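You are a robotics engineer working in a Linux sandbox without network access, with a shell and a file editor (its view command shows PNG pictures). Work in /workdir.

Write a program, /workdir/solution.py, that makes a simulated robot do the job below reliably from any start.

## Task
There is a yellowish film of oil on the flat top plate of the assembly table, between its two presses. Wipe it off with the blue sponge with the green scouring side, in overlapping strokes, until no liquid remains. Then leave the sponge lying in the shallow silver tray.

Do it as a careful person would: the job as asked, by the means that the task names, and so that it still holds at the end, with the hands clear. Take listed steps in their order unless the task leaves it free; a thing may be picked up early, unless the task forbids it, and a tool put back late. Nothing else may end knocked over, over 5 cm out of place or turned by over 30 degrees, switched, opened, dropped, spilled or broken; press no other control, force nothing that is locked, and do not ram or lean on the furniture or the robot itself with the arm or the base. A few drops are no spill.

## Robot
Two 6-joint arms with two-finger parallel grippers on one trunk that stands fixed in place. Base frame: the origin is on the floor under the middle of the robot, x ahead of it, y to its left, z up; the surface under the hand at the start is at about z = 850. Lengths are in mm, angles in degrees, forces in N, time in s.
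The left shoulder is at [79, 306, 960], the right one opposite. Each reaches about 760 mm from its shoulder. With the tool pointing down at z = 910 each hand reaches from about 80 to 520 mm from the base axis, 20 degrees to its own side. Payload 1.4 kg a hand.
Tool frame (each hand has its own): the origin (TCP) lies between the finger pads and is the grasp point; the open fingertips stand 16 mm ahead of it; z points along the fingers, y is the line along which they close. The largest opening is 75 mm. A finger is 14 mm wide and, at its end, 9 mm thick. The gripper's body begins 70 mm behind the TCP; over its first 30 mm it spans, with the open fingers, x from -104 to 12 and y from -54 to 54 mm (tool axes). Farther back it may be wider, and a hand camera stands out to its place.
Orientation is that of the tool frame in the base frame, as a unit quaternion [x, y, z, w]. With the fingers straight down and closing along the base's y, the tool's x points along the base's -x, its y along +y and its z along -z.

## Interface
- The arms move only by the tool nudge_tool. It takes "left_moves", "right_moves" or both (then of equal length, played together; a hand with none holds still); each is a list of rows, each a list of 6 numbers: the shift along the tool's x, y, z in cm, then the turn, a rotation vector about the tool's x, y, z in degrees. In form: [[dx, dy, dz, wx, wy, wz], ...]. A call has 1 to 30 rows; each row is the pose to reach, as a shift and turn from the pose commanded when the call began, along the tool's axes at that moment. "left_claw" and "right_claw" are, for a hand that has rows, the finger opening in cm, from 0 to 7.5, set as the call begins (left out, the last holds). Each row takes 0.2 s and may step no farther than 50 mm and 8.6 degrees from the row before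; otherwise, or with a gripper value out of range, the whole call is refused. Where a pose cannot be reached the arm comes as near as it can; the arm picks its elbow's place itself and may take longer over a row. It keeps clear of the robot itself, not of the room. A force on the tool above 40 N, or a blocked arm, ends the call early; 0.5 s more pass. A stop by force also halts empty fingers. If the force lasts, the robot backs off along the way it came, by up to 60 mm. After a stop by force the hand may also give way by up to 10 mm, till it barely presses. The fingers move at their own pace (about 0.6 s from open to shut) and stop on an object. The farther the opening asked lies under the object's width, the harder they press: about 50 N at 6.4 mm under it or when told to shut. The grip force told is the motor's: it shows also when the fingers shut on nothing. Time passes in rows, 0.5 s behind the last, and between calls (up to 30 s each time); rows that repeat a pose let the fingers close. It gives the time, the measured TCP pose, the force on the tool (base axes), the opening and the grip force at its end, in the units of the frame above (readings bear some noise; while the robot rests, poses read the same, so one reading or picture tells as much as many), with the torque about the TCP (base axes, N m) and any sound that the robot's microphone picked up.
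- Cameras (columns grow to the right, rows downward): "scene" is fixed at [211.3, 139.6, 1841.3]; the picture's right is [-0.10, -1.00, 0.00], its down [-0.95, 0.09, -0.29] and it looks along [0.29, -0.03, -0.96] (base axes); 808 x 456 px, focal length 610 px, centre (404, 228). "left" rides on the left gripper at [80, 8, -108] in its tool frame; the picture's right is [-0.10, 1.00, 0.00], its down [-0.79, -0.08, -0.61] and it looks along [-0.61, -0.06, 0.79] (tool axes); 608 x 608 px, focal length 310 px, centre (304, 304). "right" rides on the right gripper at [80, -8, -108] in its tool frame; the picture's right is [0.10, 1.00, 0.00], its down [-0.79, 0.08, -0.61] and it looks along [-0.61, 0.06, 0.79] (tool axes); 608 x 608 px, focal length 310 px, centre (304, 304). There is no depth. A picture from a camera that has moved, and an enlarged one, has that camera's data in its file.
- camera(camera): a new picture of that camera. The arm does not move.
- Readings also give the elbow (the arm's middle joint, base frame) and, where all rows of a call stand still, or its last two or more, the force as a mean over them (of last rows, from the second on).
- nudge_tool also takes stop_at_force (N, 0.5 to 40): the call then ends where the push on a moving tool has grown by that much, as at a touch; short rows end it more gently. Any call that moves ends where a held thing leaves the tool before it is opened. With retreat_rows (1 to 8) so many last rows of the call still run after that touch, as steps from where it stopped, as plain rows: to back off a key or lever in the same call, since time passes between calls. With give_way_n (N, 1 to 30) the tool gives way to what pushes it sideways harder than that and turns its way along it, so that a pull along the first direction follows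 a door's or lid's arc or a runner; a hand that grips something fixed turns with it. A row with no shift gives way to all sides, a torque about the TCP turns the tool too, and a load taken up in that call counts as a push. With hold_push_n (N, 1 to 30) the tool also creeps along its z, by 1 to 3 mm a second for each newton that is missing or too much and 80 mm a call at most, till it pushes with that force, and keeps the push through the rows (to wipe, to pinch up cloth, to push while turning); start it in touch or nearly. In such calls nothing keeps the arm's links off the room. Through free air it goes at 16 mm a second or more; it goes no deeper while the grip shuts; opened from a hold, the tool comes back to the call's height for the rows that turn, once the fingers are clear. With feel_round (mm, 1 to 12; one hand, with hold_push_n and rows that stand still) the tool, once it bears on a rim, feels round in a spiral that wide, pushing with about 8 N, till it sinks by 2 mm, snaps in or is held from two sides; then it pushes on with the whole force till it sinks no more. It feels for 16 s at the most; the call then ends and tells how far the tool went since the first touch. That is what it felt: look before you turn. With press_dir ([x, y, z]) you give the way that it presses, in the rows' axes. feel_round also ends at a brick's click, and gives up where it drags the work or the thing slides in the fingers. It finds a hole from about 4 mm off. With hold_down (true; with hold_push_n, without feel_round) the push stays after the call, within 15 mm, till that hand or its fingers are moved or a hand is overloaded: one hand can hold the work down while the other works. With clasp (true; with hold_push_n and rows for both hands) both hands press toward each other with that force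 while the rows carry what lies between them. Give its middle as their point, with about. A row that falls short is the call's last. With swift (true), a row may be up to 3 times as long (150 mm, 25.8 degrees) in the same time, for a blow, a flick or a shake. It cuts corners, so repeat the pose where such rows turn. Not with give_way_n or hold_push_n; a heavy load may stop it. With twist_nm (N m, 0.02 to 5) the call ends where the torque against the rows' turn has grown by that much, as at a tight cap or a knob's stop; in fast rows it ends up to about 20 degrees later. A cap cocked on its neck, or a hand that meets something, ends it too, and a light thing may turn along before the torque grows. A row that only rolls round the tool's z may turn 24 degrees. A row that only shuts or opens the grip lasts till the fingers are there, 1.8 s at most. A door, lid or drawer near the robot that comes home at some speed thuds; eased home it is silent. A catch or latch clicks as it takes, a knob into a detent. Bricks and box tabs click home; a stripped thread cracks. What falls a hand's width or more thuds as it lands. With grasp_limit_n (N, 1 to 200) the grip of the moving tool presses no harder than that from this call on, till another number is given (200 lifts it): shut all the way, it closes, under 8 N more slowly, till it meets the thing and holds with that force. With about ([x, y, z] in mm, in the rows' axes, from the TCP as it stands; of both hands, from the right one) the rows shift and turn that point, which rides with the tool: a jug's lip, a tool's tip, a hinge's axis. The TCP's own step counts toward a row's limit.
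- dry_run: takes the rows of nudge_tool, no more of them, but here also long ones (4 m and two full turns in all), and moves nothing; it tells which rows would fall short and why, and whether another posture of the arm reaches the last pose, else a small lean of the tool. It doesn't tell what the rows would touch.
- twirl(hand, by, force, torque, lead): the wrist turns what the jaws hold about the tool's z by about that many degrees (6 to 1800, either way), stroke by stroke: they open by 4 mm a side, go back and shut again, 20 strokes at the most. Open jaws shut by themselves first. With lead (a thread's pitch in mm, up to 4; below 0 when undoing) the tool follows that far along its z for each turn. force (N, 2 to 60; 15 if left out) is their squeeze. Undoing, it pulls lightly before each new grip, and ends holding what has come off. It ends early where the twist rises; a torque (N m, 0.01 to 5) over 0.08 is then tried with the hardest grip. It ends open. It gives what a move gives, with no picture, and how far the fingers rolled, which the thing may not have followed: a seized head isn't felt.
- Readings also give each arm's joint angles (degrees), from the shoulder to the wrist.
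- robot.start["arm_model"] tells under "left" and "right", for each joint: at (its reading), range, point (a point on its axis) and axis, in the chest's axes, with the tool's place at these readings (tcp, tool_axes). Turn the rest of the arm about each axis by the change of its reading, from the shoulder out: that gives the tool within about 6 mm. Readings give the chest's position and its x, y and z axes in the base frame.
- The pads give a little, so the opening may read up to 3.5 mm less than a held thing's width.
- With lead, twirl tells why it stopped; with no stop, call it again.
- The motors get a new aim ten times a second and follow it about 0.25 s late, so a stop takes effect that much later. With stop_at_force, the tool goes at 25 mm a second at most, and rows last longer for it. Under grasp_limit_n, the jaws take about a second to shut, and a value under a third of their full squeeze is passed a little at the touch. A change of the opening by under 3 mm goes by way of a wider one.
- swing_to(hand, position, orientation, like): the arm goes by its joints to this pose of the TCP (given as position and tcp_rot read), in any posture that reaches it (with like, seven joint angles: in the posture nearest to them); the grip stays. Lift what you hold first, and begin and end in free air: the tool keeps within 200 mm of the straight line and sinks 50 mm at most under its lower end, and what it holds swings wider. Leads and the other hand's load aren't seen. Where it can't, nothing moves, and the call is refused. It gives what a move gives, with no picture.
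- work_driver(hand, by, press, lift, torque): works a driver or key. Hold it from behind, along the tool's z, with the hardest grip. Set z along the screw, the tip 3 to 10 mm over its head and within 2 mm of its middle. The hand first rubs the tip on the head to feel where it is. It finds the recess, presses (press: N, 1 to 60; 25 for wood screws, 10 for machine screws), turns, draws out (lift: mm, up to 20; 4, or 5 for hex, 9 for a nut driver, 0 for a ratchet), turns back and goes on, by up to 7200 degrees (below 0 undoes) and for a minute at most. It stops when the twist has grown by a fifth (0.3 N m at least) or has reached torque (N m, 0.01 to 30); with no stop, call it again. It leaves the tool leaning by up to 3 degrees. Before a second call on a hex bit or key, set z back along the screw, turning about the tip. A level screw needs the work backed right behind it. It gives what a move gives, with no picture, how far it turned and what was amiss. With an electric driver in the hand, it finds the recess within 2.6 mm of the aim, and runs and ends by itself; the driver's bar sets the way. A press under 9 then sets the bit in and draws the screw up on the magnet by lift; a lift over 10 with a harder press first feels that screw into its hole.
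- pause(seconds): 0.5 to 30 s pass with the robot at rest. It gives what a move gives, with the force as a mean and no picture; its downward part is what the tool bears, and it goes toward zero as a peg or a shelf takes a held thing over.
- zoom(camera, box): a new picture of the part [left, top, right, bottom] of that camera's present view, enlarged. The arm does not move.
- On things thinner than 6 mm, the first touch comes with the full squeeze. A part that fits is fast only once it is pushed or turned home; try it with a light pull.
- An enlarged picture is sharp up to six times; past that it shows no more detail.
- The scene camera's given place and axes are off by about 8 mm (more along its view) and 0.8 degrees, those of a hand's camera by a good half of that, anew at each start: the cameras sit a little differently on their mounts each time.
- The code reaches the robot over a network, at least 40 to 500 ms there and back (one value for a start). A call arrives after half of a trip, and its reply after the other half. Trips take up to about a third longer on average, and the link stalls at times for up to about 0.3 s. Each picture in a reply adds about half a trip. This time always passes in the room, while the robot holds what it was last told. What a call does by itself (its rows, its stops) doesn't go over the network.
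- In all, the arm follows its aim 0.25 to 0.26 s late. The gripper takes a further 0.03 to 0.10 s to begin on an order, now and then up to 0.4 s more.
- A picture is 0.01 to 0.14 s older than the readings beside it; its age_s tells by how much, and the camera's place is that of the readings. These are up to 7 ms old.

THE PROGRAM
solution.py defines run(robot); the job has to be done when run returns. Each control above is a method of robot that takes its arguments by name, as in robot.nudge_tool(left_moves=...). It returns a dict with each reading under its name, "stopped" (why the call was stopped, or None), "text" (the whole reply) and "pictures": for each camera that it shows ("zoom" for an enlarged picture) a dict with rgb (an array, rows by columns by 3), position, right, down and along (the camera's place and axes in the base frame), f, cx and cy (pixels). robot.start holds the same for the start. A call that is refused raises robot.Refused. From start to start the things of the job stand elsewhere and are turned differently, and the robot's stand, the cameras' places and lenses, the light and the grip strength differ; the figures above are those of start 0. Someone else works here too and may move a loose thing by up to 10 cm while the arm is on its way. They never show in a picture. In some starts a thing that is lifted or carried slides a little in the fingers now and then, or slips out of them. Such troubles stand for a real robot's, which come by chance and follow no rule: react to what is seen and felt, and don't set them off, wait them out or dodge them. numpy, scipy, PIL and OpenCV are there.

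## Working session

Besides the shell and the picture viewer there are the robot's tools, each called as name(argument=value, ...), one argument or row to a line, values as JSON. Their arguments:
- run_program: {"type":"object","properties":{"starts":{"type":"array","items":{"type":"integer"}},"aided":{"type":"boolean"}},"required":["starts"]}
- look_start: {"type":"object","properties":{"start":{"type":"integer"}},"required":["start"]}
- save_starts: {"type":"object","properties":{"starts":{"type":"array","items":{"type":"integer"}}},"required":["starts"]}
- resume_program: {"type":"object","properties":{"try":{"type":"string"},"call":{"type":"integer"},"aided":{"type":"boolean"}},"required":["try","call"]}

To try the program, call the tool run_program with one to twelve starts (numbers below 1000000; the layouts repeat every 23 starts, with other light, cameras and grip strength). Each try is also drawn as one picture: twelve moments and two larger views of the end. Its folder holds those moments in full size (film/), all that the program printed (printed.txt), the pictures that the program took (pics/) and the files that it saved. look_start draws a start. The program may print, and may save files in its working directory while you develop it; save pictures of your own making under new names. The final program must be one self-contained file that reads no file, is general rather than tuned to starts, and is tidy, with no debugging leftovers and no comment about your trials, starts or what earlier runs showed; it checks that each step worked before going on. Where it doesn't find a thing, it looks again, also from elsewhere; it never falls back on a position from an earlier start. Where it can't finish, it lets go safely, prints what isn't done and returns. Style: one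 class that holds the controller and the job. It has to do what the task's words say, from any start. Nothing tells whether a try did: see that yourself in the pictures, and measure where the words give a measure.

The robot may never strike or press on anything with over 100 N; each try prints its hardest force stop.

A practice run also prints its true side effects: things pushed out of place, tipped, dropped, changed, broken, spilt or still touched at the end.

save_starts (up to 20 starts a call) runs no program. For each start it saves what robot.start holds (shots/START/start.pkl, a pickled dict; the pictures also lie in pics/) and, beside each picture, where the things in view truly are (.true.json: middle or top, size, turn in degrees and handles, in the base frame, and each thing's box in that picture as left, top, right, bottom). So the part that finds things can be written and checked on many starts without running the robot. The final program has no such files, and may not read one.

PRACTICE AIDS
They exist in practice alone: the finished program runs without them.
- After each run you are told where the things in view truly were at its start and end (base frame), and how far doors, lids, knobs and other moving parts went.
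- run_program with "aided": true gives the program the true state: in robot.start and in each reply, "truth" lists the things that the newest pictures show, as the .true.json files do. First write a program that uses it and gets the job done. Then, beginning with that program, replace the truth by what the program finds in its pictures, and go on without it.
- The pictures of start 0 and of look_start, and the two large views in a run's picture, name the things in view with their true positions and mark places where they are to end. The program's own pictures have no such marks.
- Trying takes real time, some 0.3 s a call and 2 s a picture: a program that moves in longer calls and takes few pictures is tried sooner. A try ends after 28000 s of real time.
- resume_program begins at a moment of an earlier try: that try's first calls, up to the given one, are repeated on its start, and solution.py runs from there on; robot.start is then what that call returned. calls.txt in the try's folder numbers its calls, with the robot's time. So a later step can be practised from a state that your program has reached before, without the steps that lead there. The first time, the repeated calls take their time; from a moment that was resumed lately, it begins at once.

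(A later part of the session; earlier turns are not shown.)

save_starts(
  starts=[70021,70022,70023,70024,70025,70026,70027,70028,70029,70030,70031,70032,70033,70034,70035,70036,70037,70038,70039,70040],
)

```text
shots/70021: start.pkl, pics/000_scene.true.json, pics/000_right.true.json, pics/000_left.true.json
shots/70022: start.pkl, pics/000_scene.true.json, pics/000_right.true.json, pics/000_left.true.json
shots/70023: start.pkl, pics/000_scene.true.json, pics/000_right.true.json, pics/000_left.true.json
shots/70024: start.pkl, pics/000_scene.true.json, pics/000_right.true.json, pics/000_left.true.json
shots/70025: start.pkl, pics/000_scene.true.json, pics/000_right.true.json, pics/000_left.true.json
shots/70026: start.pkl, pics/000_scene.true.json, pics/000_right.true.json, pics/000_left.true.json
shots/70027: start.pkl, pics/000_scene.true.json, pics/000_right.true.json, pics/000_left.true.json
shots/70028: start.pkl, pics/000_scene.true.json, pics/000_right.true.json, pics/000_left.true.json
shots/70029: start.pkl, pics/000_scene.true.json, pics/000_right.true.json, pics/000_left.true.json
shots/70030: start.pkl, pics/000_scene.true.json, pics/000_right.true.json, pics/000_left.true.json
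shots/70031: start.pkl, pics/000_scene.true.json, pics/000_right.true.json, pics/000_left.true.json
shots/70032: start.pkl, pics/000_scene.true.json, pics/000_right.true.json, pics/000_left.true.json
shots/70033: start.pkl, pics/000_scene.true.json, pics/000_right.true.json, pics/000_left.true.json
shots/70034: start.pkl, pics/000_scene.true.json, pics/000_right.true.json, pics/000_left.true.json
shots/70035: start.pkl, pics/000_scene.true.json, pics/000_right.true.json, pics/000_left.true.json
shots/70036: start.pkl, pics/000_scene.true.json, pics/000_right.true.json, pics/000_left.true.json
shots/70037: start.pkl, pics/000_scene.true.json, pics/000_right.true.json, pics/000_left.true.json
shots/70038: start.pkl, pics/000_scene.true.json, pics/000_right.true.json, pics/000_left.true.json
shots/70039: start.pkl, pics/000_scene.true.json, pics/000_right.true.json, pics/000_left.true.json
shots/70040: start.pkl, pics/000_scene.true.json, pics/000_right.true.json, pics/000_left.true.json
```

save_starts(
  starts=[70041,70042,70043,70044,70045,70046,70047,70048,70049,70050,70051,70052,70053,70054,70055,70056,70057,70058,70059,70060],
)

```text
shots/70041: start.pkl, pics/000_scene.true.json, pics/000_right.true.json, pics/000_left.true.json
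shots/70042: start.pkl, pics/000_scene.true.json, pics/000_right.true.json, pics/000_left.true.json
shots/70043: start.pkl, pics/000_scene.true.json, pics/000_right.true.json, pics/000_left.true.json
shots/70044: start.pkl, pics/000_scene.true.json, pics/000_right.true.json, pics/000_left.true.json
shots/70045: start.pkl, pics/000_scene.true.json, pics/000_right.true.json, pics/000_left.true.json
shots/70046: start.pkl, pics/000_scene.true.json, pics/000_right.true.json, pics/000_left.true.json
shots/70047: start.pkl, pics/000_scene.true.json, pics/000_right.true.json, pics/000_left.true.json
shots/70048: start.pkl, pics/000_scene.true.json, pics/000_right.true.json, pics/000_left.true.json
shots/70049: start.pkl, pics/000_scene.true.json, pics/000_right.true.json, pics/000_left.true.json
shots/70050: start.pkl, pics/000_scene.true.json, pics/000_right.true.json, pics/000_left.true.json
shots/70051: start.pkl, pics/000_scene.true.json, pics/000_right.true.json, pics/000_left.true.json
shots/70052: start.pkl, pics/000_scene.true.json, pics/000_right.true.json, pics/000_left.true.json
shots/70053: start.pkl, pics/000_scene.true.json, pics/000_right.true.json, pics/000_left.true.json
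shots/70054: start.pkl, pics/000_scene.true.json, pics/000_right.true.json, pics/000_left.true.json
shots/70055: start.pkl, pics/000_scene.true.json, pics/000_right.true.json, pics/000_left.true.json
shots/70056: start.pkl, pics/000_scene.true.json, pics/000_right.true.json, pics/000_left.true.json
shots/70057: start.pkl, pics/000_scene.true.json, pics/000_right.true.json, pics/000_left.true.json
shots/70058: start.pkl, pics/000_scene.true.json, pics/000_right.true.json, pics/000_left.true.json
shots/70059: start.pkl, pics/000_scene.true.json, pics/000_right.true.json, pics/000_left.true.json
shots/70060: start.pkl, pics/000_scene.true.json, pics/000_right.true.json, pics/000_left.true.json
```

save_starts(
  starts=[70061,70062,70063,70064,70065,70066,70067,70068,70069,70070,70071,70072,70073,70074,70075,70076,70077,70078,70079,70080],
)

```text
shots/70061: start.pkl, pics/000_scene.true.json, pics/000_right.true.json, pics/000_left.true.json
shots/70062: start.pkl, pics/000_scene.true.json, pics/000_right.true.json, pics/000_left.true.json
shots/70063: start.pkl, pics/000_scene.true.json, pics/000_right.true.json, pics/000_left.true.json
shots/70064: start.pkl, pics/000_scene.true.json, pics/000_right.true.json, pics/000_left.true.json
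shots/70065: start.pkl, pics/000_scene.true.json, pics/000_right.true.json, pics/000_left.true.json
shots/70066: start.pkl, pics/000_scene.true.json, pics/000_right.true.json, pics/000_left.true.json
shots/70067: start.pkl, pics/000_scene.true.json, pics/000_right.true.json, pics/000_left.true.json
shots/70068: start.pkl, pics/000_scene.true.json, pics/000_right.true.json, pics/000_left.true.json
shots/70069: start.pkl, pics/000_scene.true.json, pics/000_right.true.json, pics/000_left.true.json
shots/70070: start.pkl, pics/000_scene.true.json, pics/000_right.true.json, pics/000_left.true.json
shots/70071: start.pkl, pics/000_scene.true.json, pics/000_right.true.json, pics/000_left.true.json
shots/70072: start.pkl, pics/000_scene.true.json, pics/000_right.true.json, pics/000_left.true.json
shots/70073: start.pkl, pics/000_scene.true.json, pics/000_right.true.json, pics/000_left.true.json
shots/70074: start.pkl, pics/000_scene.true.json, pics/000_right.true.json, pics/000_left.true.json
shots/70075: start.pkl, pics/000_scene.true.json, pics/000_right.true.json, pics/000_left.true.json
shots/70076: start.pkl, pics/000_scene.true.json, pics/000_right.true.json, pics/000_left.true.json
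shots/70077: start.pkl, pics/000_scene.true.json, pics/000_right.true.json, pics/000_left.true.json
shots/70078: start.pkl, pics/000_scene.true.json, pics/000_right.true.json, pics/000_left.true.json
shots/70079: start.pkl, pics/000_scene.true.json, pics/000_right.true.json, pics/000_left.true.json
shots/70080: start.pkl, pics/000_scene.true.json, pics/000_right.true.json, pics/000_left.true.json
```

```bash
cd /workdir/dev; ls; cat mk.sh; wc -l parts/*; ls ../runs | tail -5
```

```text
a.png
b.png
ba.py
ba2.py
cams.pkl
data.pkl
dbg.py
e1.py
e2.py
e3.py
e4.py
e5.py
edit.py
enh.py
enum1.py
enum2.py
exp1.py
exp2.py
exp3.py
fit.py
geo.py
inj.py
kin.py
lib1.py
lib2.py
m1040.png
m862.png
main.py
mk.sh
mkinj.py
mont.py
mos.py
o0.png
o1.png
o1.txt
o2.txt
ovl.py
parts
parts_bak1
parts_bak2
probe.py
probe2.py
sc.py
t.py
t1.py
t10.py
t11.py
t2.py
t3.py
t4.py
t5.py
t6.py
t7.py
t8.py
t9.py
tips.py
tr.pkl
v2.py
v3.py
v4.py
v5.py
view.py
#!/bin/bash
cd /workdir/dev; cat parts/*.py > main.py
if [ "$1" = final ]; then cp main.py ../solution.py; fi
if [ "$1" = dbg ]; then cat main.py dbg.py > ../solution.py; fi
   91 parts/a_head.py
  215 parts/b_geo.py
  224 parts/c_vis.py
  820 parts/d_cls.py
 1350 total
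028_start8
029_start11
029_start13
029_start14
029_start7
```

```bash
cd /workdir/dev; cat parts/a_head.py parts/b_geo.py
```

```text
"""Wipes the oil film off the assembly table with the sponge and leaves the sponge in the tray.

Lengths are in mm and angles in degrees. Things are located in the frame that the scene camera
reports; each hand is registered to that frame by its own camera's view of the sponge.
"""
from contextlib import suppress

import cv2
import numpy as np
from scipy import fft, ndimage
from scipy.optimize import least_squares
from scipy.spatial.transform import Rotation

HANDS = ("right", "left")
SIDE = {"right": -1, "left": 1}
UP = np.array([0.0, 0.0, 1.0])
RISE = np.append(UP, (0, 0, 0))

# The assembly table. Its frame has the origin on the front edge, midway between the presses.
TABLE_Z = 850.0
TABLE_LEFT_EDGE = 436.0
PRESS_TOP_Z = 1036.0
PRESS_TOPS = [  # x from, x to, y from, y to
    (97, 197, 193, 361), (197, 571, 223, 361), (310, 555, 154, 223), (571, 670, 193, 361),
    (99, 206, -364, -194), (206, 581, -325, -235), (310, 535, -235, -178), (581, 683, -325, -151)]
PRESS_BOLTS = [(x + dx, y + dy) for x, y in ((115, 291), (611, 301), (121, -342), (623, -289))
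               for dx in (0, 39.5) for dy in (0, 39.5)]
FIXTURES = np.array([(*top, 1000, 1038) for top in PRESS_TOPS] + [
    (97, 197, 250, 370, 850, 1000), (97, 150, 205, 250, 930, 1000), (83, 198, 241, 398, 850, 872),
    (325, 555, 160, 280, 915, 1000), (333, 533, 175, 280, 1038, 1150),
    (571, 670, 230, 370, 850, 1000),
    (83, 183, -370, -250, 850, 1000), (99, 206, -250, -215, 930, 1000),
    (58, 173, -383, -216, 850, 872),
    (320, 535, -325, -182, 915, 1000), (318, 533, -290, -205, 1038, 1150),
    (560, 683, -340, -170, 850, 1000),
    (296, 346, -260, -210, 850, 890), (45, 750, -900, -400, 850, 990)], float)

# The loose things, as half sizes.
SPONGE = np.array([47.5, 31.9, 15.0])
SPONGE_GREEN_FROM = 8.4
SPONGE_CORNER = 8.0
SPONGE_REST = 16.0
SPONGE_PINCH = 0.011  # how much its end narrows for each mm that the fingers press in
SPONGE_TIPPING = 30.0  # how far friction shifts the bearing point of a sponge drawn by its top
TRAY_RIM = np.array([113.5, 58.5])
TRAY_INSIDE = np.array([112.0, 57.0])
TRAY_RIM_Z = 866.0
TRAY_FLOOR_Z = 854.0
LEANING_Z = 860.0  # the mean height of the underside of a sponge that leans on the rim

# The arms.
ARM_BASE = np.array([60.0, 300.0, 960.0])
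SHOULDER, UPPER_ARM, FOREARM, WRIST_LINK = 20.0, 264.0, 252.1, 74.1
STRAIGHT_ELBOW, LEAST_BEND = 13.77, 6.23
WRIST_IN_TOOL = np.array([-44.0, 0.0, -166.3])
JOINT_LOW = np.array([-146.0, -86.0, 31.0, -86.0, 4.0, -116.0])  # keeps the elbow bent
JOINT_HIGH = np.array([171.0, 116.0, 173.0, 86.0, 176.0, 116.0])
JOINT_SPARE = 1.8  # how far a command may go beyond these
TRUNK = np.array([-200.0, 115.0, -420.0, 420.0, 0.0, 975.0])
UPPER_ARM_RADIUS = 42.0
JOINT_STIFFNESS = np.radians([80e3, 80e3, 80e3, 10e3, 10e3, 10e3])  # N mm per degree
JOINT_LAG = np.array([0.28, 0.8, 0.75, 0.7, 0.5, 0.35])  # how far friction holds a joint back
JOINT_DOUBT = np.array([0.6, 0.6, 0.6, 2.5, 2.5, 2.5])  # how far a joint's reading may be off
SCENE_DOUBT = np.array([15.0, 15.0])
JAWS_OPEN = 75.0
FINGER_BALLS = np.array(  # x, y of an open finger, z, radius
    [(0, 42, 8, 8), (-25, 50, -20, 12), (0, 62, -56, 14), (-45, 62, -56, 14), (-92, 62, -56, 14)],
    float)
BODY_BALLS = np.array(
    [(92, 0, -124, 16), (45, 0, -124, 8), (-85, 0, -98, 16)]
    + [(x, y, -76, 14) for x in (0, -45, -92) for y in (-40, 0, 40)]
    + [(-44, 0, z, 31) for z in (-110, -140, -170)], float)
FINGERTIP = np.array([6.0, 38.9, 14.0])
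FINGERTIP_OUTLINES = [  # in the right hand's picture: apex; rows under it with left and right edge
    ((220, 262), [(1, -2.1, 2.1), (3, -4, 4.5), (6, -6.4, 4.7), (15, -14, 5.5), (36, -32.2, 4.1)]),
    ((391, 277), [(1, -3, 3), (3, -4, 4.6), (6, -5, 6.8), (15, -7.8, 13.3), (36, -9.4, 29)])]

# The job. Offsets are from the sponge's middle: ahead, to the left, up.
TOOL_TILT = 44.0  # leaning forward gives the reach and keeps the hand under the presses' tops
GRIP = np.array([-26.0, 0.0, 7.0])
POISED = GRIP + (-4, 0, 33)
HOVER = GRIP + (-14, 0, 55)
PRESS_HEIGHT = 26.0
JAWS_HOLD, JAWS_PRESS, JAWS_RELEASE = 55.0, 36.0, 72.0
GRIP_FORCE, WIPE_FORCE, DRAG_FORCE = 4.5, 3.0, 3.0
STROKE_PITCH = 24.0
STROKE_OVERRUN = np.array([-10.0, 48.0])  # of the sponge's middle beyond the oil: ahead, sideways
FREE_HEIGHT, CARRY_HEIGHT = 50.0, 38.0
ROOMY, TIGHT = 25.0, 8.0
NEAREST, WIDEST = 210.0, 380.0  # bounds for the hands, ahead and to the side
FAST, STEADY, SLOW, CREEP = 25.0, 11.0, 6.0, 1.5  # mm a row


# ---------------------------------------------------------------- geometry and kinematics

def wrap(angle, period=360.0):
    return (angle + period / 2) % period - period / 2


def turn(points, angle):
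    """Points (x, y) or (x, y, z) turned about the vertical."""
    points, angle = np.asarray(points, float), np.radians(angle)
    cos, sin = np.cos(angle), np.sin(angle)
    x, y = points[..., 0], points[..., 1]
    parts = [x * cos - y * sin, x * sin + y * cos, *np.moveaxis(points[..., 2:], -1, 0)]
    return np.stack(np.broadcast_arrays(*parts), -1)


def from_frame(frame, points):
    """Points given in a level frame (x, y, yaw), in the frame that holds it."""
    frame = np.asarray(frame, float)
    points = turn(points, frame[..., 2])
    points[..., :2] += frame[..., :2]
    return points


def into_frame(frame, points):
    """Points as seen from a level frame (x, y, yaw)."""
    points = np.array(points, float)
    points[..., :2] -= frame[..., :2]
    return turn(points, -frame[..., 2])


def same_place(one, other, tolerance):
    """Whether two level frames of a thing that is alike at both ends nearly agree."""
    return max(np.linalg.norm(one[:2] - other[:2]), abs(wrap(one[2] - other[2], 180))) < tolerance


def attitude(angles):
    """Rotation matrices for (heading, lean to the side, pitch of the nose upward)."""
    angles = np.asarray(angles, float)
    flat = angles.reshape(-1, 3) * [1, 1, -1]
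    return Rotation.from_euler("ZXY", flat, degrees=True).as_matrix().reshape(angles.shape + (3,))


def angles_of(rotation):
    flat = Rotation.from_matrix(rotation.reshape(-1, 3, 3)).as_euler("ZXY", degrees=True)
    return (flat * [1, 1, -1]).reshape(rotation.shape[:-1])


def tool_axes(pose):
    """The tool's axes at a pose (x, y, z, heading, lean, tilt); at no tilt it points down."""
    return attitude(pose[..., 3:]) * [-1, 1, -1]


def tool_pose(position, axes):
    return np.concatenate([position, angles_of(axes * [-1, 1, -1])], -1)


def dot(a, b):
    return (a * b).sum(-1)


def solve_arm(hand, position, axes):
    """The joint angles that bring the tool there, and where shoulder, elbow and wrist then are."""
    side = SIDE[hand]
    base = ARM_BASE * [1, side, 1]
    hub = position + axes @ WRIST_IN_TOOL
    swing = np.arctan2(hub[..., 1] - base[1], hub[..., 0] - base[0])
    out = np.stack([np.cos(swing), np.sin(swing), 0 * swing], -1)
    across = np.cross(UP, out)

    def pointing(angle):
        return np.sin(angle)[..., None] * out + np.cos(angle)[..., None] * UP

    x, z = axes[..., 0], axes[..., 2]
    pitch = np.arctan2(dot(z, out), z[..., 2]) % (2 * np.pi)
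    motor = np.cross(pointing(pitch), across)
    shoulder, wrist = base + SHOULDER * out, hub - WRIST_LINK * pointing(pitch)
    ahead, above = dot(wrist - shoulder, out), wrist[..., 2] - base[2]
    cosine = (ahead ** 2 + above ** 2 - UPPER_ARM ** 2 - FOREARM ** 2) / (2 * UPPER_ARM * FOREARM)
    needed = np.arccos(np.clip(cosine, -1, 1)) - 5 * np.maximum(cosine - 1, 0)
    bend, straight = np.maximum(needed, np.radians(LEAST_BEND)), np.radians(STRAIGHT_ELBOW)
    lift = np.arctan2(ahead, above) - np.arctan2(FOREARM * np.sin(bend),
                                                 UPPER_ARM + FOREARM * np.cos(bend))
    joints = np.degrees(np.stack([
        -side * swing, lift, needed + straight, pitch - lift - bend - straight,
        np.pi / 2 + side * np.arcsin(np.clip(dot(z, across), -1, 1)),
        side * np.arctan2(dot(np.cross(motor, x), z), -dot(motor, x))], -1))
    return joints, (shoulder, shoulder + UPPER_ARM * pointing(lift), wrist, hub, motor)


def place_tool(hand, joints):
    """The tool's position and axes at these joint angles."""
    side = SIDE[hand]
    swing, lift, elbow, flex, lean, roll = np.moveaxis(np.radians(joints), -1, 0)
    pitch, fore = lift + elbow + flex, lift + elbow - np.radians(STRAIGHT_ELBOW)
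    links = ((UPPER_ARM, lift), (FOREARM, fore), (WRIST_LINK, pitch))
    ahead = SHOULDER + sum(length * np.sin(angle) for length, angle in links)
    above = sum(length * np.cos(angle) for length, angle in links)
    hub = ARM_BASE * [1, side, 1] + turn(np.stack([ahead, 0 * ahead, above], -1),
                                         np.degrees(-side * swing))
    axes = (Rotation.from_euler("ZYX", np.stack([-side * swing, pitch,
                                                 -side * (lean - np.pi / 2)], -1))
            * Rotation.from_rotvec(np.multiply.outer(-side * roll, UP))).as_matrix()
    return hub - axes @ WRIST_IN_TOOL, axes


def carry_points(position, axes, points):
    """Where points (n, 3) that ride with a frame are, for one or many places of that frame."""
    return position[..., None, :] + points @ np.swapaxes(axes, -1, -2)


def arm_balls(hand, position, axes, jaws):
    """Centres and radii of balls that cover the arm; the two fingertips come first."""
    shoulder, elbow, wrist, hub, motor = solve_arm(hand, position, axes)[1]
    fingers = FINGER_BALLS - [0, (JAWS_OPEN - jaws) / 2, 0, 0]
    both = np.stack([fingers, fingers * [1, -1, 1, 1]], 1).reshape(-1, 4)
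    tool = np.concatenate([both, BODY_BALLS])
    links = [(hub + 45 * motor, 36), (hub + 75 * motor, 36), (wrist, 42),
             ((wrist + hub) / 2 + 35 * motor, 36), (elbow, 50)]
    links += [(elbow + part * (end - elbow), 38) for end in (wrist, shoulder)
              for part in (0.2, 0.4, 0.6, 0.8)]
    centres = [carry_points(position, axes, tool[:, :3]), np.stack([at for at, _ in links], -2)]
    return np.concatenate(centres, -2), np.append(tool[:, 3], [radius for _, radius in links])


def box_distance(points, boxes):
    """Distance from each point to the nearest box (from, to on each axis); negative inside."""
    points = np.asarray(points, np.float32)
    nearest = np.full(points.shape[:-1], np.inf, np.float32)
    for box in np.asarray(boxes, np.float32):
        gaps = [np.maximum(low - points[..., axis], points[..., axis] - high)
                for axis, (low, high) in enumerate(box.reshape(-1, 2))]
        distance = np.sqrt(sum(np.maximum(gap, 0) ** 2 for gap in gaps))
        nearest = np.minimum(nearest, distance + np.minimum(np.maximum.reduce(gaps), 0))
    return nearest


def segment_distance(points, start, end):
    """Distance from each of some points (n, 3) to a line segment, for one or many segments."""
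    offsets, line = points - start[..., None, :], (end - start)[..., None, :]
    along = np.clip(dot(offsets, line) / dot(line, line), 0, 1)
    return np.linalg.norm(offsets - along[..., None] * line, axis=-1)


def rectangle(half, step, centre=(0, 0)):
    """Points round a rectangle, and the direction of each one's normal."""
    points, normals = [], []
    for normal, (depth, length) in zip((0, 90, 180, 270), (half, half[::-1]) * 2):
        along = np.linspace(-length, length, max(2, int(2 * length / step) + 1))
        points.append(turn(np.stack([0 * along + depth, along], -1), normal))
        normals.append(0 * along + normal)
    return np.concatenate(points) + centre, np.concatenate(normals)


def sponge_outline():
    """Points round the sponge's rounded corners, seen from above."""
    arc = turn([SPONGE_CORNER, 0], np.linspace(0, 90, 5)) + SPONGE[:2] - SPONGE_CORNER
    return np.concatenate([arc * [x, y] for x in (-1, 1) for y in (-1, 1)])


def sponge_slab(bottom, pinch=0.0):
    """Points that span the sponge from this height, above its middle, to its top. Fingers that
    hold it pinch its near end narrower, most of all at the top."""
    outline = sponge_outline()
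    inset = outline * (1 - 1 / SPONGE[:2])
    layers = ((inset, bottom), (outline, bottom + 1), (outline, SPONGE[2] - 1), (inset, SPONGE[2]))
    points = np.concatenate([np.c_[ring, np.full(len(ring), z)] for ring, z in layers])
    points[:, 1] *= 1 - pinch * (points[:, 0] < 0) * (0.6 + 0.4 * points[:, 2] / SPONGE[2])
    return points


def tray_margin(tray, sponges):
    """How far inside the tray's walls sponges (x, y, yaw) lie; negative where they stick out."""
    outline = into_frame(tray, from_frame(sponges[..., None, :], sponge_outline()))
    return (TRAY_INSIDE - np.abs(outline)).min((-1, -2))


def tray_gap(tray, sponges):
    """How far outside the tray sponges (x, y, yaw) lie; negative where they overlap it."""
    outline = from_frame(sponges[..., None, :], rectangle(SPONGE[:2], 12)[0])
    box = np.stack([-TRAY_RIM, TRAY_RIM], -1).reshape(1, 4)
    return box_distance(into_frame(tray, outline), box).min(-1)


def astride(tray, sponges):
    """Whether sponges (x, y, yaw) lie across the tray's rim."""
    return (tray_gap(tray, sponges) < -2) & (tray_margin(tray, sponges) < -6)


def beside(sponges, z, offset, tilt=TOOL_TILT):
    """The tilted tool's poses at an offset from sponges (x, y, heading) whose middle is at z."""
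    sponges, offset = np.asarray(sponges, float), np.asarray(offset, float)
    shift = turn(offset, sponges[..., 2])
    return np.stack(np.broadcast_arrays(
        sponges[..., 0] + shift[..., 0], sponges[..., 1] + shift[..., 1], z + shift[..., 2],
        wrap(sponges[..., 2]), 0.0, tilt), -1)


def sight_error(sight, offset, shift):
    """How far a hand's view of the sponge is from the scene camera's, in place and in turn, if
    its joints' readings are off by the offset and the scene is off by the shift."""
    position, axes = place_tool(sight["hand"], sight["joints"] + offset)
    turned = Rotation.from_matrix(axes @ sight["seen"][1] @ sight["lying"].T)
    return (position + shift + axes @ sight["seen"][0] - sight["middle"],
            turned.as_rotvec(degrees=True) * sight["flat"])


def effort(moves):
    """The size of moves between poses, with a degree counted as three millimetres."""
    return np.linalg.norm(moves * [1, 1, 1, 3, 3, 3], axis=-1)


def shortfall(value, wanted):
    return np.maximum(wanted - value, 0)
```

```bash
cd /workdir/dev; cat parts/c_vis.py
```

```text
# ---------------------------------------------------------------- pictures

def project(picture, points):
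    offset = np.asarray(points, float) - picture["position"]
    scale = picture["f"] / np.maximum(offset @ picture["along"], 1.0)
    return np.stack([picture["cx"] + scale * (offset @ picture["right"]),
                     picture["cy"] + scale * (offset @ picture["down"])], -1)


def grid(centre, half, step):
    """A square of points (x, y) about a centre; rows run along x."""
    line = np.arange(-half, half + step / 2, step)
    return np.stack(np.meshgrid(centre[0] + line, centre[1] + line, indexing="ij"), -1)


def top_view(picture, image, cells, z):
    """An image taken by this camera, laid out on the cells of a level plane."""
    pixels = project(picture, np.dstack([cells, np.full(cells.shape[:2], z)])) - 0.5
    return cv2.remap(image.astype(np.float32), pixels.astype(np.float32), None, cv2.INTER_LINEAR)


def grey_view(picture, cells, z):
    return np.log(top_view(picture, picture["rgb"], cells, z).mean(-1) + 30)


def edge_field(picture, cells, z, faint):
    """Edges in a level plane: their strength, turned by twice the direction of their normal."""
    grey, step = grey_view(picture, cells, z), cells[1, 0, 0] - cells[0, 0, 0]
    slope = (cv2.Scharr(grey, -1, 0, 1) + 1j * cv2.Scharr(grey, -1, 1, 0)) / (32 * step)
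    seen = cv2.erode(top_view(picture, picture["seen"], cells, z), np.ones((5, 5))) > 0.99
    return ndimage.gaussian_filter(slope ** 2 / (np.abs(slope) ** 2 + faint ** 2) * seen, 1.0)


def dot_field(picture, cells, z):
    """Places in a level plane that are darker than all of a ring round them."""
    grey = ndimage.gaussian_filter(grey_view(picture, cells, z), 1.0)
    ring = np.abs(np.linalg.norm(grid((0, 0), 4, 1), axis=-1) - 4) < 0.4
    depth = np.maximum(cv2.erode(grey, ring.astype(np.uint8)) - grey, 0)
    return ndimage.gaussian_filter(ndimage.maximum_filter(np.tanh(depth / 0.08), 3), 1.0)


def correlate(field, cells, points, weights, yaw):
    """How well a pattern of weighted points, turned by yaw, fits the field about each cell."""
    step = cells[1, 0, 0] - cells[0, 0, 0]
    size = fft.next_fast_len(len(field))
    pattern = np.zeros((size, size), np.complex64)
    np.add.at(pattern, tuple(np.round(turn(points, yaw) / step).astype(int).T), weights)
    product = fft.fft2(field.astype(np.complex64), (size, size)) * np.conj(fft.fft2(pattern))
    return fft.ifft2(product).real[:len(field), :len(field)]


def edge_fit(field, cells, outline, yaw):
    points, normals = outline
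    return correlate(field, cells, points, np.exp(2j * np.radians(normals + yaw)), yaw) / len(points)


def best_fit(scores_at, cells, centre, reach, yaws):
    """The level frame (x, y, yaw) within reach of a point that scores highest, and its score."""
    best, allowed = (None, -np.inf), np.abs(cells - centre[:2]).max(-1) <= reach
    for yaw in yaws:
        scores = np.where(allowed, scores_at(yaw), -np.inf)
        cell = np.unravel_index(scores.argmax(), scores.shape)
        if scores[cell] > best[1]:
            best = (np.append(cells[cell], yaw), scores[cell])
    return best


def sponge_colours(rgb):
    """Masks of the scouring side's green and of the foam's blue, whatever the light's colour."""
    colour = np.log(cv2.GaussianBlur(rgb.astype(np.float32), (0, 0), 0.8) + 4)
    tint = colour[..., 1:] - colour[..., :1]
    green, blue = np.moveaxis(tint - np.median(tint[::4, ::4], axis=(0, 1)), -1, 0)
    return (green > 0.22) & (green > blue), (blue > 0.36) & (blue >= green)


def moved_along(picture, distance):
    return {**picture, "position": picture["position"] + distance * picture["along"]}


def find_table(picture):
    """The table's frame, from its edges, presses and bolts; the match's strength; and how far
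    along its view the camera has to be moved for the sizes to come out right."""
    middle, cells = np.array([350.0, 0.0]), grid((700, 0), 690, 3)
    tops = [np.reshape(top, (2, 2)) for top in PRESS_TOPS + PRESS_TOPS[::4]]
    outlines = [rectangle(np.ptp(top, axis=1) / 2, 4, top.mean(1) - middle) for top in tops]
    presses = [np.concatenate(part) for part in zip(*outlines)]
    front = [(0, y) for y in np.arange(-400, TABLE_LEFT_EDGE, 4)]
    left = [(x, TABLE_LEFT_EDGE) for x in np.arange(0, 400, 4)]
    plate = (np.array(front + left) - middle, np.repeat([0, 90], [len(front), len(left)]))

    def match(distance, yaws):
        moved = moved_along(picture, distance)
        high, low = (edge_field(moved, cells, z, 0.01) for z in (PRESS_TOP_Z, TABLE_Z))
        dots = dot_field(moved, cells, PRESS_TOP_Z)
        frame, score = best_fit(
            lambda yaw: (edge_fit(high, cells, presses, yaw) + edge_fit(low, cells, plate, yaw) / 4
                         + correlate(dots, cells, PRESS_BOLTS - middle, 0.025, yaw)),
            cells, (700, 0), 280, yaws)
        return np.append(from_frame(frame, -middle), frame[2]), score, distance

    frame, _, rough = max((match(distance, np.arange(-6, 6.1, 1.5))
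                           for distance in range(-30, 31, 12)), key=lambda found: found[1])
    return max((match(rough + distance, frame[2] + np.arange(-1, 1.1, 0.4))
                for distance in range(-8, 9, 4)), key=lambda found: found[1])


def find_tray(picture, centre, reach):
    """The tray's rough frame within reach of a point, from its edges; with the match's strength."""
    cells, rim = grid(centre, reach + 135, 3), rectangle(TRAY_RIM, 3)
    field = edge_field(picture, cells, (TRAY_RIM_Z + TABLE_Z) / 2, 0.03)
    return best_fit(lambda yaw: edge_fit(field, cells, rim, yaw), cells, centre, reach,
                    np.arange(0, 180, 3.0))


def refine_tray(picture, tray):
    """The tray's frame, from the bright line along its rim in an enlarged picture."""
    cells, (rim, _) = grid(tray, 150, 1), rectangle(TRAY_RIM, 1)
    lines = cv2.morphologyEx(grey_view(picture, cells, TRAY_RIM_Z), cv2.MORPH_TOPHAT, np.ones((5, 5)))
    lines *= top_view(picture, picture["seen"], cells, TRAY_RIM_Z)
    field = ndimage.gaussian_filter(np.tanh(lines / 0.4), 1.0)
    return best_fit(lambda yaw: correlate(field, cells, rim, 1 / len(rim), yaw), cells, tray, 9,
                    tray[2] + np.arange(-4, 4.1, 0.5))[0]


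def find_sponge(picture, centre, reach, step, yaws, middle_z):
    """The sponge's frame within reach of a point, from its top; with the share of it seen."""
    cells, z = grid(centre, reach + 70, step), middle_z + SPONGE[2] - 2
    green = top_view(picture, sponge_colours(picture["rgb"])[0], cells, z)
    field = green - (1 - green) * np.maximum(top_view(picture, picture["seen"], cells, z), 0.1)
    face = grid((0, 0), 48, step / 2).reshape(-1, 2)
    core = np.stack([SPONGE_CORNER - SPONGE[:2], SPONGE[:2] - SPONGE_CORNER], -1).reshape(1, 4)
    face = face[box_distance(face, core) <= SPONGE_CORNER]
    return best_fit(lambda yaw: correlate(field, cells, face, 1 / len(face), yaw), cells, centre,
                    reach, yaws)


def find_oil(picture, cells, bare, least):
    """The cells of bare table that are yellower than the table round them, and not in shadow."""
    colour = cv2.GaussianBlur(top_view(picture, picture["rgb"], cells, TABLE_Z), (0, 0), 1)
    colour = np.log(colour + 10)
    nearest = ndimage.distance_transform_edt(~bare, return_distances=False, return_indices=True)

    def excess(values, zero, scale):
        levels = np.clip(zero + scale * values[tuple(nearest)], 0, 255).astype(np.uint8)
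        return values - (cv2.medianBlur(levels, 81).astype(float) - zero) / scale

    yellow = excess(colour @ [0.3, 0.7, -1.0], 100, 300)
    shade = shortfall(excess(colour[..., 1], -420, 120), -0.08)
    return bare & (yellow - 0.5 * shade > least), yellow


def find_fingertips(picture, hand):
    """The pixels of the two open fingertips in a hand's picture, and the weaker match."""
    grey = np.log(picture["rgb"].astype(np.float32).mean(-1) + 10)
    grey = cv2.resize(grey[:, ::-1] if hand == "left" else grey, None, fx=2, fy=2)
    reach, rows, tips, strengths = 48, np.arange(2, 37, 2.0), [], []
    for apex, outline in FINGERTIP_OUTLINES:
        def window(point):
            column, row = np.round(2 * (apex + point)).astype(int)
            return grey[row - reach:row + reach + 1, column - reach:column + reach + 1]

        outline = np.array(outline)
        probes = [((0, 0), (0, -1.5))] * 5 + [
            ((np.interp(row, outline[:, 0], outline[:, edge]), row), (outward, 0))
            for row in rows for edge, outward in ((1, -1.5), (2, 1.5))]
        scores = np.mean([np.tanh((window(point + normal) - window(point - normal)) / 0.4)
                          for point, normal in np.array(probes)], 0)
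        scores = cv2.GaussianBlur(scores, (0, 0), 1.5)
        cell = np.unravel_index(scores.argmax(), scores.shape)
        column, row = apex + (np.array(cell[::-1]) - reach) / 2 + 0.25
        tips.append((grey.shape[1] / 2 - column if hand == "left" else column, row))
        strengths.append(scores.max())
    return np.array(tips), min(strengths)


def sight_line(picture, pixel):
    line = (picture["f"] * picture["along"] + (pixel[0] - picture["cx"]) * picture["right"]
            + (pixel[1] - picture["cy"]) * picture["down"])
    return line / np.linalg.norm(line)


def outside_hull(pixels, corners):
    """How far pixels lie outside the convex hull of some corners; negative inside."""
    hull = corners[cv2.convexHull(corners.astype(np.float32), returnPoints=False)[:, 0]]
    normals = turn(np.roll(hull, -1, 0) - hull, -90)
    normals /= np.linalg.norm(normals, axis=1, keepdims=True) + 1e-9
    return (pixels @ normals.T - dot(hull, normals)).max(1)


def fit_sponge(picture, centre, axes, pinch=0.0):
    """The sponge's middle and axes, fitted to its outlines in a hand's picture from a guess."""
    green, blue = sponge_colours(picture["rgb"])
    count, labels, stats, middles = cv2.connectedComponentsWithStats(green.astype(np.uint8))
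    expected = project(picture, centre + SPONGE[2] * axes[:, 2])
    merit = stats[:, cv2.CC_STAT_AREA] / (1 + np.sum(((middles - expected) / 120) ** 2, axis=1))
    if count < 2 or merit[1:].max() < 250:
        return None
    best = 1 + merit[1:].argmax()
    top = labels == best
    joined = cv2.morphologyEx((top | blue).astype(np.uint8), cv2.MORPH_CLOSE, np.ones((3, 3)))
    labels = cv2.connectedComponents(joined)[1]
    outlines = []
    for mask in (top, labels == np.bincount(labels[top]).argmax()):
        contours = cv2.findContours(mask.astype(np.uint8), cv2.RETR_EXTERNAL,
                                    cv2.CHAIN_APPROX_NONE)[0]
        contour = max(contours, key=len)[:, 0] + 0.5
        outlines.append(contour[::max(1, len(contour) // 150)])
    slabs = (sponge_slab(SPONGE_GREEN_FROM, pinch), sponge_slab(-SPONGE[2], pinch))

    def turned(change):
        return axes @ Rotation.from_rotvec(change[3:], degrees=True).as_matrix()

    def misfit(change):
        return np.concatenate([
            outside_hull(outline, project(picture, slab @ turned(change).T + centre + change[:3]))
            for slab, outline in zip(slabs, outlines)]) + 0.5

    fit = least_squares(misfit, np.zeros(6), loss="soft_l1", f_scale=2.0, max_nfev=60)
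    fit = least_squares(misfit, fit.x, loss="cauchy", f_scale=0.7, max_nfev=60)
    if np.median(np.abs(fit.fun)) > 0.5 + 0.005 * np.ptp(outlines[1], axis=0).max() + 4 * pinch:
        return None
    return centre + fit.x[:3], turned(fit.x)
```

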